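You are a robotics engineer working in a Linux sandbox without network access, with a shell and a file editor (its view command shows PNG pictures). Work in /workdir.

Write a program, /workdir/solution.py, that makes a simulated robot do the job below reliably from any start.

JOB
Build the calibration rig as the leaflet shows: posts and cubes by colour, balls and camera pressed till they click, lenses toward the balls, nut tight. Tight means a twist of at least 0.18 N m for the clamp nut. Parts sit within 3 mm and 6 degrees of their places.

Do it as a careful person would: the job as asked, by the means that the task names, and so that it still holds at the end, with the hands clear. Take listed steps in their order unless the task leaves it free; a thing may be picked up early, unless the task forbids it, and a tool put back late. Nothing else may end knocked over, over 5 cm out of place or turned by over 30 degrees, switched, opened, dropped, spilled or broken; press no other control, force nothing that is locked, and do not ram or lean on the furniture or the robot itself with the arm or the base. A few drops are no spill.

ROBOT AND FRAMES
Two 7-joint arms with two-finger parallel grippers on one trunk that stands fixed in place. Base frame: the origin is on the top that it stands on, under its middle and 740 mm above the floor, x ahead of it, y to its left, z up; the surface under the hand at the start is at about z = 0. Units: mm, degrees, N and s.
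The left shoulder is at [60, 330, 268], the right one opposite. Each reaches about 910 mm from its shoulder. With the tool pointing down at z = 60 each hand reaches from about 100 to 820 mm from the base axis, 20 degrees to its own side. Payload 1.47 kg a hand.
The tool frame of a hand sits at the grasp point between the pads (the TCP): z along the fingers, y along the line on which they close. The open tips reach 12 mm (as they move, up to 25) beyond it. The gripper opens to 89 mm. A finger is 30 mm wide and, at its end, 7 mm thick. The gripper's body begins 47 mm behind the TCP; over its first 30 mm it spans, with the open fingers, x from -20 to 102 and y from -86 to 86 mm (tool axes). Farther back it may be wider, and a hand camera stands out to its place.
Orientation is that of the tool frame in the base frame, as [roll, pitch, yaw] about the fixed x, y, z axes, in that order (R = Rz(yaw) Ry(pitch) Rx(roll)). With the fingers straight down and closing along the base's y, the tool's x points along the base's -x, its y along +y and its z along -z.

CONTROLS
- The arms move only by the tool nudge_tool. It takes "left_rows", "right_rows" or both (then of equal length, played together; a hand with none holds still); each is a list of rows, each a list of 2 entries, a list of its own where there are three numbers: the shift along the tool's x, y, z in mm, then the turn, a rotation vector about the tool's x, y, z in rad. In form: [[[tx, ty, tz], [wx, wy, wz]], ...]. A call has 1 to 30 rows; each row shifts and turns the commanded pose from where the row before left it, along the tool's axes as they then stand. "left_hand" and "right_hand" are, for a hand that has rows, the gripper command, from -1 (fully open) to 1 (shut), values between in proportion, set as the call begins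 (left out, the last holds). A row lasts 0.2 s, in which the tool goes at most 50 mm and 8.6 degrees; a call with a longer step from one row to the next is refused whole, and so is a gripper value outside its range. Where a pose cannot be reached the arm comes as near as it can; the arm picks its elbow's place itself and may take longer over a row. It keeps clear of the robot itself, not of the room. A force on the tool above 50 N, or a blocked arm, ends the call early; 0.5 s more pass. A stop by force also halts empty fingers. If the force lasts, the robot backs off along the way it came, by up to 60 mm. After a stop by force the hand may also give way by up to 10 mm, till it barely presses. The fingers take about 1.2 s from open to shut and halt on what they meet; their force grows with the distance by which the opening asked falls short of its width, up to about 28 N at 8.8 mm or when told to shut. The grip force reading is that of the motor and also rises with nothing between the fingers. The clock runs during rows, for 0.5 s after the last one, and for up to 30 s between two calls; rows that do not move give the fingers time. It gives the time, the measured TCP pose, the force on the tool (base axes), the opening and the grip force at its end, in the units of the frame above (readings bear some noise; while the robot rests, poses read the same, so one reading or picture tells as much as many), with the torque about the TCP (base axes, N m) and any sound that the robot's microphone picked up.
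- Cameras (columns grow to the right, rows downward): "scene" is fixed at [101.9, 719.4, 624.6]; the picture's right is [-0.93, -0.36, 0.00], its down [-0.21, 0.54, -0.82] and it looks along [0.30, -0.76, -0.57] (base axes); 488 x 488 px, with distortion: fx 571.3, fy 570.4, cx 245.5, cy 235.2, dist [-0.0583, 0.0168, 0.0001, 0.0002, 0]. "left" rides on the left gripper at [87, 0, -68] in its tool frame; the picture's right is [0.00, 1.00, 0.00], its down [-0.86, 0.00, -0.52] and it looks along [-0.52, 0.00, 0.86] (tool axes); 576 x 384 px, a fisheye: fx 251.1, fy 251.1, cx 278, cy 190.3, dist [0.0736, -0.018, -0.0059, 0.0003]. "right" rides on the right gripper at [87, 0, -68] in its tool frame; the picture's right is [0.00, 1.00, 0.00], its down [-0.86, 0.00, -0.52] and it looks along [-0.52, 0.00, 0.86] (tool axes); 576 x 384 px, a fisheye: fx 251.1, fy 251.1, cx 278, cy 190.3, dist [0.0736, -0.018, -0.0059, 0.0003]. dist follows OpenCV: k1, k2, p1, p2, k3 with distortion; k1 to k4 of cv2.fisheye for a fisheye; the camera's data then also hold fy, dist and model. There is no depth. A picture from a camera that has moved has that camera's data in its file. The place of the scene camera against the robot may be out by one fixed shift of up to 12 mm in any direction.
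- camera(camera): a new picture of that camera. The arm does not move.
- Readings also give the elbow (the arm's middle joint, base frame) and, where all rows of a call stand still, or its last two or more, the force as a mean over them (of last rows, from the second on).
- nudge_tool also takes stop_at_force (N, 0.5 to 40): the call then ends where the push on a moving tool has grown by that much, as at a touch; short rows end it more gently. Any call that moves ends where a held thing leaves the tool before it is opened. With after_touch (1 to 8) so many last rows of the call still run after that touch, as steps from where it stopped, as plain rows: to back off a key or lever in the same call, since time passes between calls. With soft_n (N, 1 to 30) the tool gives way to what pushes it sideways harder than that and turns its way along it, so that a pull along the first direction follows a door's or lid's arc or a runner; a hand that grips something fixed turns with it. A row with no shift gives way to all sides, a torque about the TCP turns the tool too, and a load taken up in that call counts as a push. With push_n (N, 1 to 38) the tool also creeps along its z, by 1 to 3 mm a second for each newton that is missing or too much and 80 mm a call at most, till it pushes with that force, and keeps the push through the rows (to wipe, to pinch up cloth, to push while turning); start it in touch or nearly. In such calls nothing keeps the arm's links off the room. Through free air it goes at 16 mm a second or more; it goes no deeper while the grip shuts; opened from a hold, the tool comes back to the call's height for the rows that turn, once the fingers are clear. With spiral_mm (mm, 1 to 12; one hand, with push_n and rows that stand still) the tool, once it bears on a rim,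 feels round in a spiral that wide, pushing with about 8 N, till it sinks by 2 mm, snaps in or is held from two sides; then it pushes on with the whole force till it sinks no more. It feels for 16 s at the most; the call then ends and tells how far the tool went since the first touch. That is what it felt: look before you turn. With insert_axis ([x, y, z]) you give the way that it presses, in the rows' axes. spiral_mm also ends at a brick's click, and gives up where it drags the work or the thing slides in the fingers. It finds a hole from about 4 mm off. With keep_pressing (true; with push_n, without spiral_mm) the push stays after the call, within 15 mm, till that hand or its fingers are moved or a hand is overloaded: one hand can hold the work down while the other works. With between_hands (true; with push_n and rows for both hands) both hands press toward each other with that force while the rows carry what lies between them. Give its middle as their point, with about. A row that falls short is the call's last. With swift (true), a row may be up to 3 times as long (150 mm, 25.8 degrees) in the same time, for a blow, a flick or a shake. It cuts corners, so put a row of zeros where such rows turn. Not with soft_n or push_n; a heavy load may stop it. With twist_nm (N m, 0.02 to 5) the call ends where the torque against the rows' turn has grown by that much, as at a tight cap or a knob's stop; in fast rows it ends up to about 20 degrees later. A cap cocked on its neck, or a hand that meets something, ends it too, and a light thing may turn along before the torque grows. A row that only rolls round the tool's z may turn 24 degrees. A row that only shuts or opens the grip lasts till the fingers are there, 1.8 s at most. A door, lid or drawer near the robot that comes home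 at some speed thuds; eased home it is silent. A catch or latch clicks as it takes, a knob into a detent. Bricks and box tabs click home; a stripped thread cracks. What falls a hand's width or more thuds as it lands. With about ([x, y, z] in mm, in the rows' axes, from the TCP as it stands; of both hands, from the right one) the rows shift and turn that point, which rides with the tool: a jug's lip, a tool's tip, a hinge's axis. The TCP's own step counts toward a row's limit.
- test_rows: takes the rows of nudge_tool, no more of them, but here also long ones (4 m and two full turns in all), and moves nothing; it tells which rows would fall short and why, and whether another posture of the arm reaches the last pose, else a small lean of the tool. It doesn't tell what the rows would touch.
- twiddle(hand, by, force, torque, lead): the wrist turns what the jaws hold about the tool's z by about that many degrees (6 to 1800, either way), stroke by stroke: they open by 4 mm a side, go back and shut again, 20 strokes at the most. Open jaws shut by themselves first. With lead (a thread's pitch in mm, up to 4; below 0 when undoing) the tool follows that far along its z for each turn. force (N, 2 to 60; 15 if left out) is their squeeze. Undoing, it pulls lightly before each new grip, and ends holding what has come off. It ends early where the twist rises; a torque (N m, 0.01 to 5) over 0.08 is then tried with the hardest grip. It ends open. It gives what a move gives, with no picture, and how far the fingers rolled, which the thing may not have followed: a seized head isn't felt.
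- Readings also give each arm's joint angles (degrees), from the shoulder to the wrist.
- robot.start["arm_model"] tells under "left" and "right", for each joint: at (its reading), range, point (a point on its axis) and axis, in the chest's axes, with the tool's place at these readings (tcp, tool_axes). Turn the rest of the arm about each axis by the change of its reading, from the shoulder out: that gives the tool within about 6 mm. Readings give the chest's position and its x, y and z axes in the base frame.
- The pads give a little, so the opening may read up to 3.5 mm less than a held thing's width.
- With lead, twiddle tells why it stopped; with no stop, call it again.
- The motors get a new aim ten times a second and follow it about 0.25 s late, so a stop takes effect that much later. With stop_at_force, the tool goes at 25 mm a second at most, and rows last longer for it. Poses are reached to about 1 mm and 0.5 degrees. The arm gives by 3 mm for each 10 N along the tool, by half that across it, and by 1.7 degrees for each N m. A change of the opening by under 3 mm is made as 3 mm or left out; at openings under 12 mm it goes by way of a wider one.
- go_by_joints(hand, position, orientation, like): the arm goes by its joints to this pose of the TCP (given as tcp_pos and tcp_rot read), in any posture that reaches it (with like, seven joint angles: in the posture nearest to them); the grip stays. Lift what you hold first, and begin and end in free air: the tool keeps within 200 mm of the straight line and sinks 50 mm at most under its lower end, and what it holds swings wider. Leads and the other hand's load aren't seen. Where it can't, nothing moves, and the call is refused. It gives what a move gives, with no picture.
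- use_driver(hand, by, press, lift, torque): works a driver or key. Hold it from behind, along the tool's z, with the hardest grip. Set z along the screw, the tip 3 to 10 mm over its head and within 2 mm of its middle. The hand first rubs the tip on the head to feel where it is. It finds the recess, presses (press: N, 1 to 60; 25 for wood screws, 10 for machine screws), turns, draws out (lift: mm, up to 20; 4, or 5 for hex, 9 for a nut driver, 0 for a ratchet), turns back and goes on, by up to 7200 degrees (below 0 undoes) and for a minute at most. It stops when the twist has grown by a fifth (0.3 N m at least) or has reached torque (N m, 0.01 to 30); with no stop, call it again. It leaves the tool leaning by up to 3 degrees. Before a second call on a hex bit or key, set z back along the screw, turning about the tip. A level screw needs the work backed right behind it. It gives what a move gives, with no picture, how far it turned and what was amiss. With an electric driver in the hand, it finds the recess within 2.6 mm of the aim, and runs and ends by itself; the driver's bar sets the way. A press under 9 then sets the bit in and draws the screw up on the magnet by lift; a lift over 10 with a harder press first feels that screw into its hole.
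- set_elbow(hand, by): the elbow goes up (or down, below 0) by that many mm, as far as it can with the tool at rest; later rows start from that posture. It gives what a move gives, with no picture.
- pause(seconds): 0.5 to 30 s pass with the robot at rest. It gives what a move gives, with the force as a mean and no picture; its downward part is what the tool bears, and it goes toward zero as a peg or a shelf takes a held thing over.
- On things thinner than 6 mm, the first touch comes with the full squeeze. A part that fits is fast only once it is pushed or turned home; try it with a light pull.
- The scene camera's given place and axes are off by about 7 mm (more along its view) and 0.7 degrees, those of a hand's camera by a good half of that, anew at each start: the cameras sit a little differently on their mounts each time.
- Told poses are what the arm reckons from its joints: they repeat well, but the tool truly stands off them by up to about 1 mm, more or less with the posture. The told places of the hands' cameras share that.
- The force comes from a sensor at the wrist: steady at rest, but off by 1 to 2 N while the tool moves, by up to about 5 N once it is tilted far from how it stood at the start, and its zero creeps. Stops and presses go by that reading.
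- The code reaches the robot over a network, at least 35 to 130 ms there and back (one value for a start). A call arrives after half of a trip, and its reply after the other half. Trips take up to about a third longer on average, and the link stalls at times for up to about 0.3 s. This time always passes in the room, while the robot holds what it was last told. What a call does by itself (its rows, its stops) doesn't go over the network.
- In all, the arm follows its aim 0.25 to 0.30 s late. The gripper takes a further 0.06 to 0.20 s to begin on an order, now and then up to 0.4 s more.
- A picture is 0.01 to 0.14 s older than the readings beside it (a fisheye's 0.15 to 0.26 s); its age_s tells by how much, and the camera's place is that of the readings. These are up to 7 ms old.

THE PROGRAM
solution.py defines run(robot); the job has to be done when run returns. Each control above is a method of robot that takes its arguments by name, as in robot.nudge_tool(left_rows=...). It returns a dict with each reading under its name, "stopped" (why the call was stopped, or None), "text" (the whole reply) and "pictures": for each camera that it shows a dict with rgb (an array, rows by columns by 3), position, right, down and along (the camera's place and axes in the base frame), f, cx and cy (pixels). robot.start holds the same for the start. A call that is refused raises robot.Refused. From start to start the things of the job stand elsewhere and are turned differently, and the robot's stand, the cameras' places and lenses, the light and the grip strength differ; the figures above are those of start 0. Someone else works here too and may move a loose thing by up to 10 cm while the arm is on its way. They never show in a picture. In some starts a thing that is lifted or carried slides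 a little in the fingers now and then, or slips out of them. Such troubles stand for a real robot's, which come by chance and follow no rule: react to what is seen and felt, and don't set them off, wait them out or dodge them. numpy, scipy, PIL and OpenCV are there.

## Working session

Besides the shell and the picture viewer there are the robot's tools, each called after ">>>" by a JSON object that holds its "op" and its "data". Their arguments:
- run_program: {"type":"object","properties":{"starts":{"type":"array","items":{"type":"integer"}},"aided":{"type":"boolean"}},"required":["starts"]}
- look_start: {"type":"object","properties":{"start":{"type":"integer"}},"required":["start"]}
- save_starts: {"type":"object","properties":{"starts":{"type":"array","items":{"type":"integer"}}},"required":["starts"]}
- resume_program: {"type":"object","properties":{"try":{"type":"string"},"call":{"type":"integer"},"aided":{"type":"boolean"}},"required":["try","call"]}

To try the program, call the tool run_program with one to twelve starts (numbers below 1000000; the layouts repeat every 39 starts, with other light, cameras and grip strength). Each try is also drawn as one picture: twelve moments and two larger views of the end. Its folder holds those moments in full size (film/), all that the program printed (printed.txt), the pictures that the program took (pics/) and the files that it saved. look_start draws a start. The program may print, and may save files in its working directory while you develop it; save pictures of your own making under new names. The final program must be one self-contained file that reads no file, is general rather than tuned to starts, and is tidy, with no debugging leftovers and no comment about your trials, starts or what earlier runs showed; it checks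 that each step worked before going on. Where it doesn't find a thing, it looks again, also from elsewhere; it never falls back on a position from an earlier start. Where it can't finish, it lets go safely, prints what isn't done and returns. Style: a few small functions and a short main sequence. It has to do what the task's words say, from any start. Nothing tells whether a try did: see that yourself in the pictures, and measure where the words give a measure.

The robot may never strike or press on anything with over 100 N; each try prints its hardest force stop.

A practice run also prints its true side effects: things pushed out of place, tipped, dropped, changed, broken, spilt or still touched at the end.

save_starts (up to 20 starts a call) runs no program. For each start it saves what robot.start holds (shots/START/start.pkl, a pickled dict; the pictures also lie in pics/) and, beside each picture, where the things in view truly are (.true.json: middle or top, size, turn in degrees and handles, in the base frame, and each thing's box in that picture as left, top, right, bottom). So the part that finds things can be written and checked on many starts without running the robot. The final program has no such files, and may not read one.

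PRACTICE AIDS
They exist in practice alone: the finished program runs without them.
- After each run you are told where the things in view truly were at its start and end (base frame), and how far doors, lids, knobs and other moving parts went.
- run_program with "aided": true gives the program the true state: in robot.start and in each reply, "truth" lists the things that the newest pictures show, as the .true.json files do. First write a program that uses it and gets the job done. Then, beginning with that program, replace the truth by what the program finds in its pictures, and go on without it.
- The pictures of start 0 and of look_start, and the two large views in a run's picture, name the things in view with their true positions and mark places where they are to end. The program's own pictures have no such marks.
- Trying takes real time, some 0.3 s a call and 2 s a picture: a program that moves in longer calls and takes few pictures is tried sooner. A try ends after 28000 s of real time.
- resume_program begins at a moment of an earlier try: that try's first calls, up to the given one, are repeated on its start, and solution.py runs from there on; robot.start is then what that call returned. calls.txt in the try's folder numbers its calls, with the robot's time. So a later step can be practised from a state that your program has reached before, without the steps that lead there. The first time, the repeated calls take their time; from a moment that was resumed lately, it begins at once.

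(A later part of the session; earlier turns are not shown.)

View /tmp/zoom_046.png

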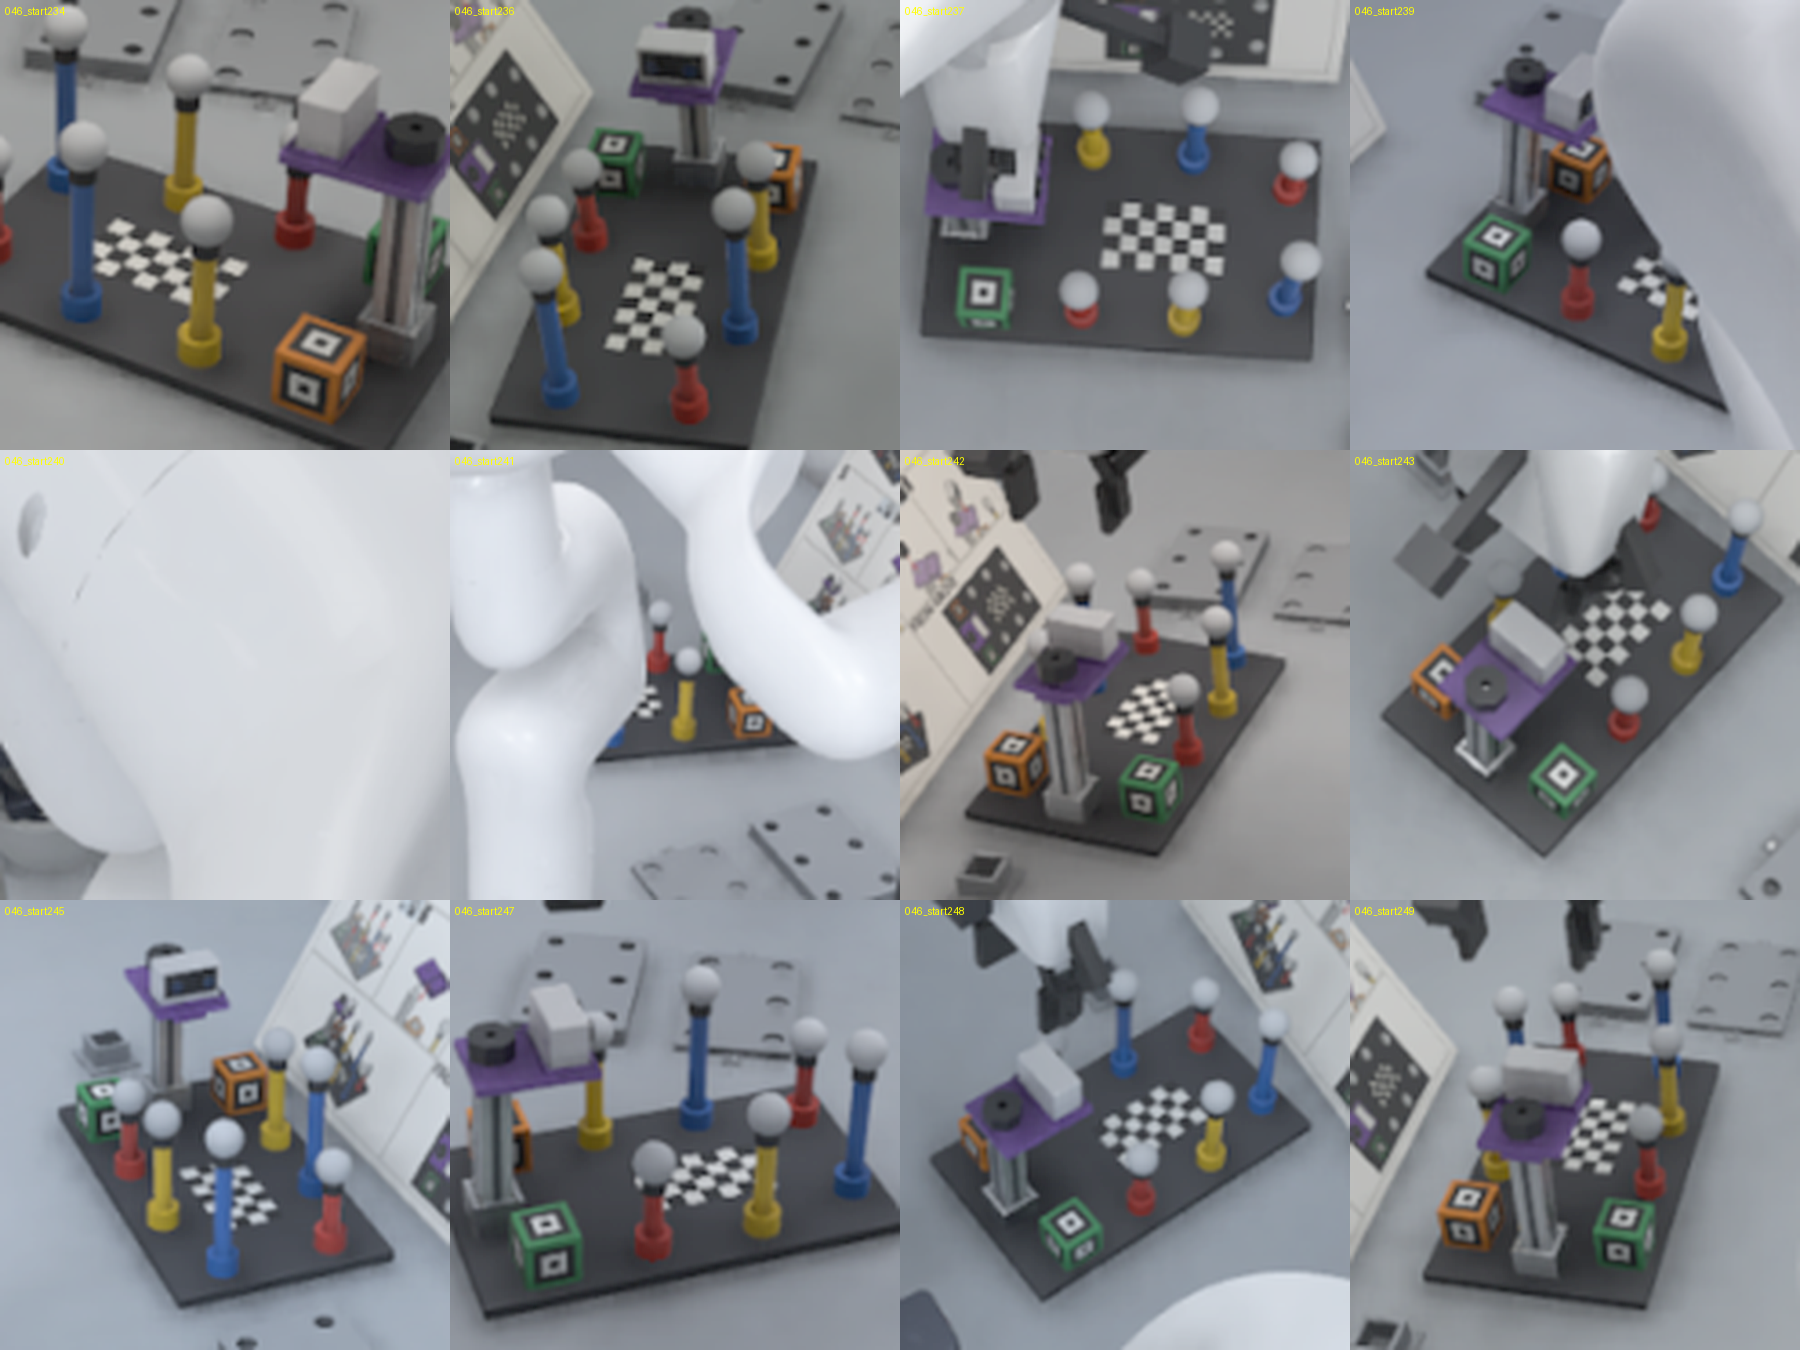

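View /tmp/late_046.png

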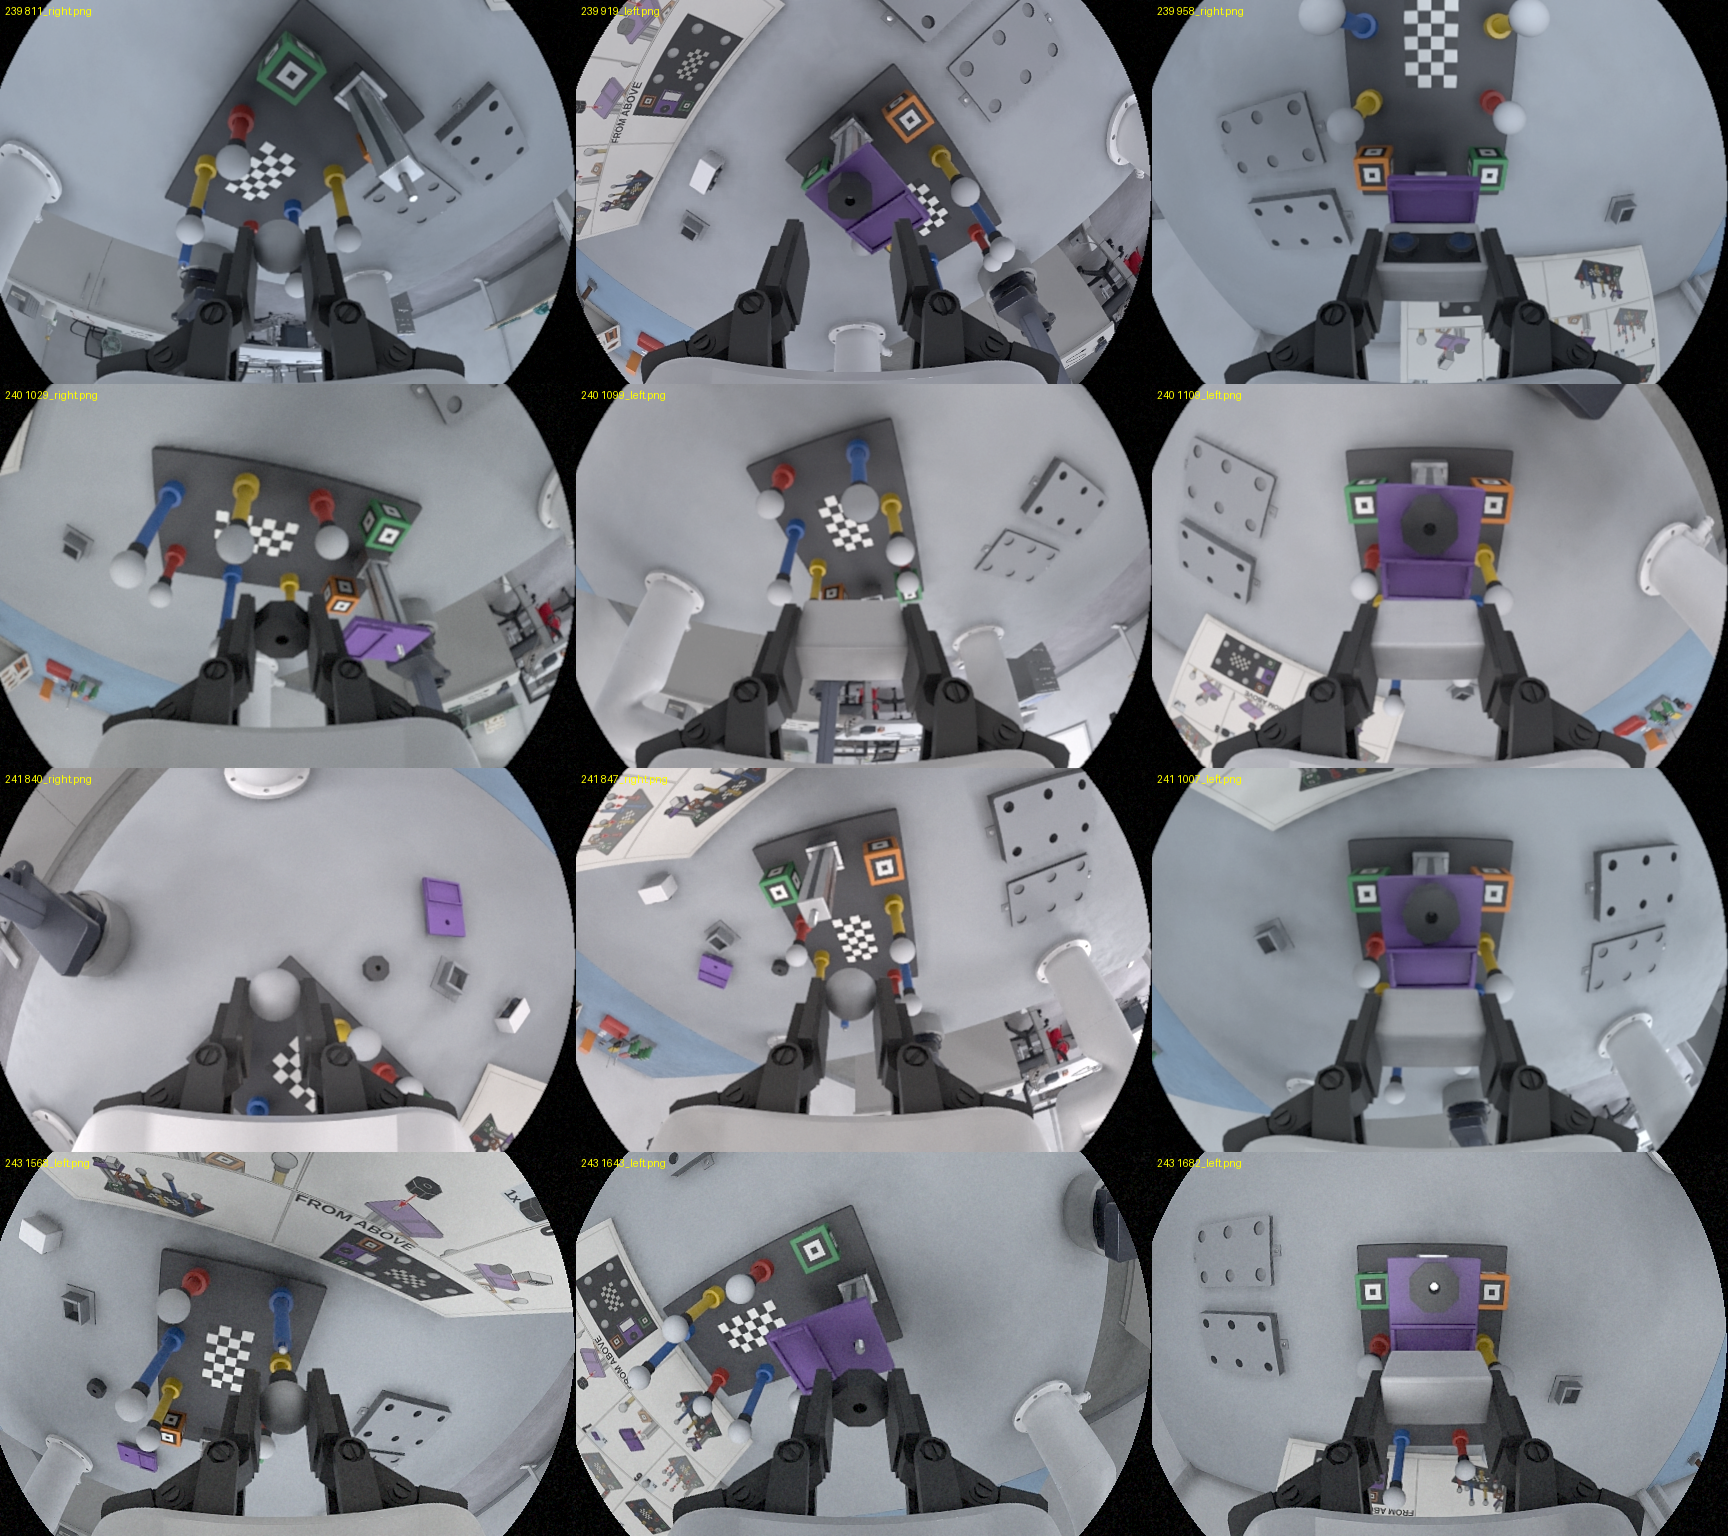

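```bash
cd /workdir && ls -t | head -50; ls runs | grep -E '^03[7-9]|^04[0-4]'; for r in runs/03[789]_* runs/04[12]_*; do echo "== $r"; tail -30 $r/printed.txt | cut -c1-220; done 2>/dev/null | head -150
```

```text
late.py
runs
__pycache__
solution.py
src_bak044
m2.py
m1.py
src_bak040
sheet2.py
solution_036.py
lean.py
chk036.py
zoom.py
endsheet.py
src_bak034
q13.py
tmp
q12.py
q11.py
q10.py
q9.py
q8.py
q7.py
q6.py
q5.py
q4.py
q3.py
src_bak031
q1.py
f4.py
f5.py
f3.py
e7.py
f2.py
f1.py
src_bak028
k9.py
g1.py
src_bak025
q2.py
p4.py
p3.py
p2.py
r2.py
r1.py
p1.py
raw.sh
sm.py
sm.sh
inslog.py
037_start98
038_start98
039_start98
040_start100
040_start1003
040_start101
040_start102
040_start2010
040_start3017
040_start4024
040_start5031
040_start6038
040_start7045
040_start8052
040_start99
041_start102
042_start100
042_start102
042_start139
042_start178
043_start100
043_start139
043_start178
043_start217
044_start102
== runs/037_start98
orce: 0.0
right_joint angles: [-49.3, -10.9, -28.3, 117.0, -5.4, 72.7, 4.4]
right_elbow: [35.0, -339.0, 564.0]
left joints allow a turn about the tool's z of: [130.0, -270.0]
chest position: [-0.1, -0.2, 268.0]
chest axes: [[1.0, 0.0, 0.0003], [0.0, 1.0, 0.0001], [-0.0003, -0.0001, 1.0]]
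heard: snap
after click tcp [-65.6   0.4 156.9] F [ 6.8 -0.2 27.9] w 46.0 [('mast', [-107.0, -0.1, 75.0], 1), ('bracket', [-85.0, 0.5, 123.0], 1)] [339.0, 63.0, 17.0]
eased tcp [-70.1  -1.8 158.6] F [4.2 5.1 3.2] w 46.0 [('mast', [-109.0, -1.1, 75.0], 2), ('bracket', [-89.0, -1.4, 124.0], 2)] [339.0, 63.0, 17.0]
open tcp [-70.   -1.7 158.6] F [-1.6  0.1  0.3] w 60.0 [('mast', [-106.0, -1.1, 75.0], 2), ('bracket', [-84.0, -0.5, 123.0], 2)] [339.0, 63.0, 17.0]
open, later tcp [-70.   -1.7 158.6] F [-1.5  0.   0.3] w 60.0 [('mast', [-106.0, -1.1, 75.0], 2), ('bracket', [-84.0, -0.5, 123.0], 2)] [339.0, 63.0, 17.0]
shut tcp [-69.9  -1.6 158.8] F [-1.4  0.3  0.8] w 46.0 [('mast', [-106.0, -1.1, 75.0], 2), ('bracket', [-84.0, -1.5, 123.0], 2)] [339.0, 63.0, 17.0]
back 2 tcp [-72.   -2.4 159.3] F [2.4 5.3 4. ] w 46.0 [('mast', [-107.1, -2.1, 75.0], 1), ('bracket', [-85.1, -2.5, 123.0], 1)] [339.0, 63.0, 17.0]
open tcp [-71.9  -2.3 159.3] F [-1.9  0.3  0.7] w 60.0 [('mast', [-106.0, -1.1, 75.0], 2), ('bracket', [-84.0, -0.5, 123.0], 2)] [339.0, 63.0, 17.0]
open, later tcp [-71.9  -2.3 159.3] F [-1.7  0.2  0.5] w 60.0 [('mast', [-106.0, -1.1, 75.0], 2), ('bracket', [-84.0, -0.5, 123.0], 2)] [339.0, 63.0, 17.0]
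back 4 tcp [-75.1  -1.7 160.1] F [3.9 3.2 7.7] w 46.0 [('mast', [-108.0, -1.1, 75.0], 1), ('bracket', [-86.0, -1.5, 123.0], 1)] [339.0, 63.0, 17.0]
open tcp [-75.   -1.6 160.1] F [-1.9  0.   0.9] w 60.0 [('mast', [-106.0, -1.1, 75.0], 2), ('bracket', [-84.0, -0.5, 123.0], 2)] [339.0, 63.0, 17.0]
open, later tcp [-75.   -1.6 160.1] F [-1.9 -0.2  0.8] w 60.0 [('mast', [-106.0, -1.1, 75.0], 2), ('bracket', [-84.0, -0.5, 123.0], 2)] [339.0, 63.0, 17.0]
clear tcp [-78.4  -3.7 198.9] F [-1.6 -0.1  0.6] w 60.0 [('mast', [-106.0, -1.1, 75.0], 2), ('bracket', [-84.0, -1.5, 123.0], 2)] [339.0, 63.0, 17.0]
== runs/038_start98
after click tcp [-65.6   0.4 156.9] F [ 6.8 -0.2 27.9] w 46.0 [('mast', [-107.0, -0.1, 75.0], 1), ('bracket', [-85.0, 0.5, 123.0], 1)] [339.0, 63.0, 17.0]
clear tcp [-72.4  -4.7 184.2] F [-1.8  0.4  0.8] w 0.0 [('mast', [-106.0, -1.1, 75.0], 2), ('bracket', [-83.0, -0.6, 123.0], 2)] [339.0, 63.0, 17.0]
before tcp [-24.5   0.4 148. ] F [-1.7  0.3  0.6] w 0.0 [('mast', [-106.0, -1.1, 75.0], 2), ('bracket', [-83.0, -0.6, 123.0], 2)] [339.0, 63.0, 17.0]
stopped in row 15 (left hand): the force on the tool changed by as much as was asked; the commanded pose now lies on the row's line, as far along as the tool got
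pushed -4 tcp [-36.1   0.4 147.1] F [0.  0.4 1.7] w 0.0 [('mast', [-109.0, -1.1, 75.0], 2), ('bracket', [-89.0, -0.4, 124.0], 2)] [339.0, 63.0, 17.0]
eased 0.4 tcp [-24.5  -0.4 147.2] F [-1.6  0.1  0.8] w 0.0 [('mast', [-106.0, -1.1, 75.0], 2), ('bracket', [-84.0, -0.5, 123.0], 2)] [339.0, 63.0, 17.0]
10 s tcp [-24.5  -0.4 147.2] F [-1.7 -0.1  0.5] w 0.0 [('mast', [-106.0, -1.1, 75.0], 2), ('bracket', [-84.0, -0.5, 123.0], 2)] [339.0, 63.0, 17.0]
40 s tcp [-24.5  -0.4 147.2] F [-2.   0.   0.5] w 0.0 [('mast', [-106.0, -1.1, 75.0], 2), ('bracket', [-84.0, -0.5, 123.0], 2)] [339.0, 63.0, 17.0]
before tcp [-24.3   0.3 146.9] F [-2.  -0.1  0.7] w 0.0 [('mast', [-106.0, -1.1, 75.0], 2), ('bracket', [-84.0, -0.5, 123.0], 2)] [339.0, 63.0, 17.0]
stopped in row 15 (left hand): the force on the tool changed by as much as was asked; the commanded pose now lies on the row's line, as far along as the tool got
pushed -5 tcp [-36.    0.5 149. ] F [ 0.6 -0.4  2.2] w 0.0 [('mast', [-109.0, -1.1, 75.0], 2), ('bracket', [-90.0, -0.4, 124.0], 2)] [339.0, 63.0, 17.0]
eased 0.2 tcp [-2.510e+01 -1.000e-01  1.479e+02] F [-1.8  0.1  0.7] w 0.0 [('mast', [-106.0, -1.1, 75.0], 2), ('bracket', [-84.0, -0.5, 123.0], 2)] [339.0, 63.0, 17.0]
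10 s tcp [-2.510e+01 -1.000e-01  1.479e+02] F [-1.7  0.2  0.9] w 0.0 [('mast', [-106.0, -1.1, 75.0], 2), ('bracket', [-84.0, -0.5, 123.0], 2)] [339.0, 63.0, 17.0]
40 s tcp [-2.510e+01 -1.000e-01  1.479e+02] F [-1.6  0.2  0.7] w 0.0 [('mast', [-106.0, -1.1, 75.0], 2), ('bracket', [-84.0, -0.5, 123.0], 2)] [339.0, 63.0, 17.0]
before tcp [-25.3   0.2 147.8] F [-1.6  0.2  0.3] w 0.0 [('mast', [-106.0, -1.1, 75.0], 2), ('bracket', [-84.0, -0.5, 123.0], 2)] [339.0, 63.0, 17.0]
stopped in row 14 (left hand): the force on the tool changed by as much as was asked; the commanded pose now lies on the row's line, as far along as the tool got
pushed -4 tcp [-36.2   0.2 147.3] F [0.6 0.3 1.9] w 0.0 [('mast', [-109.0, -1.1, 75.0], 2), ('bracket', [-90.0, -0.4, 124.0], 2)] [339.0, 63.0, 17.0]
eased 1.0 tcp [-24.5  -0.7 147.5] F [-1.9  0.3  1.1] w 0.0 [('mast', [-106.0, -1.1, 75.0], 2), ('bracket', [-84.0, -0.5, 123.0], 2)] [339.0, 63.0, 17.0]
10 s tcp [-24.5  -0.7 147.5] F [-2.   0.1  1.2] w 0.0 [('mast', [-106.0, -1.1, 75.0], 2), ('bracket', [-84.0, -0.5, 123.0], 2)] [339.0, 63.0, 17.0]
40 s tcp [-24.5  -0.7 147.5] F [-1.9  0.1  1.3] w 0.0 [('mast', [-106.0, -1.1, 75.0], 2), ('bracket', [-84.0, -0.5, 123.0], 2)] [339.0, 63.0, 17.0]
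clear tcp [-2.520e+01 -1.000e-01  2.448e+02] F [-1.7  0.2  0.9] w 0.0 [('mast', [-106.0, -1.1, 75.0], 2), ('bracket', [-84.0, -0.5, 123.0], 2)] [339.0, 63.0, 17.0]
== runs/039_start98
after click tcp [-65.6   0.4 156.9] F [ 6.8 -0.2 27.9] w 46.0 [('mast', [-107.0, -0.1, 75.0], 1), ('bracket', [-85.0, 0.5, 123.0], 1)] [339.0, 63.0, 17.0]
grip 27.2 [-0.25, 0.06, 0.02]
-0.6 0.08 27.2 | -1.4 0.2 27.2 | -2.0 0.27 27.2 | clear tcp [-106.3    0.7  204.8] F [-1.5  0.   0.7] w 42.4 [('mast', [-106.0, -1.1, 75.0], 2), ('bracket', [-84.0, -0.5, 123.0], 2), ('nut', [-104.0, -1.2, 137.0], 2)] [3
== runs/041_start102
start [261.0, -217.6, 82.5] [179.9, -40.2, 120.7] [-1.1, -0.3, 29.2] 24.4 
[('red post', [253.0, -200.0, 38.0], 1), ('marker ball', [252.0, -202.0, 73.0], 6)]
lifted [256.2, -216.0, 108.7] [-179.9, -39.2, 120.6] [1.9, 1.4, -0.9] 24.8 heard: snap
[('red post', [248.0, -200.0, 65.0], 2), ('marker ball', [247.0, -200.0, 100.0], 2)]
== runs/042_start100
Not done (a part didn't go in): ball, bracket, nut, camera
== runs/042_start102
Done: the rig is built.
== runs/042_start139
Done: the rig is built.
== runs/042_start178
Done: the rig is built.
```

```bash
cd /workdir && grep -n -iE "mast|bracket|NUT|CAMERA" src/a_shapes.py | head -50; ls src; wc -l src/*
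```

```text
1:"""Builds the calibration rig: mast, cubes, posts, balls, bracket, nut, camera.
3:Parts are found by matching their shapes to the pictures of the hand cameras. Grips are chosen
186:MAST_X, PLATE_TOP = -108, 12
190:    solids = [box(134.6, 79.6, (0, 12), "dark"), box(15.1, 15.1, (12, 34), "grey").at(pose(MAST_X))]
209:def mast_shape():
229:def bracket_shape():
235:def nut_shape():
239:def camera_shape():
a_shapes.py
b_vision.py
c_plan.py
d_robot.py
e_bench.py
f_job.py
z_debug.py
  260 src/a_shapes.py
  207 src/b_vision.py
  385 src/c_plan.py
  153 src/d_robot.py
  356 src/e_bench.py
  291 src/f_job.py
   83 src/z_debug.py
 1735 total
```

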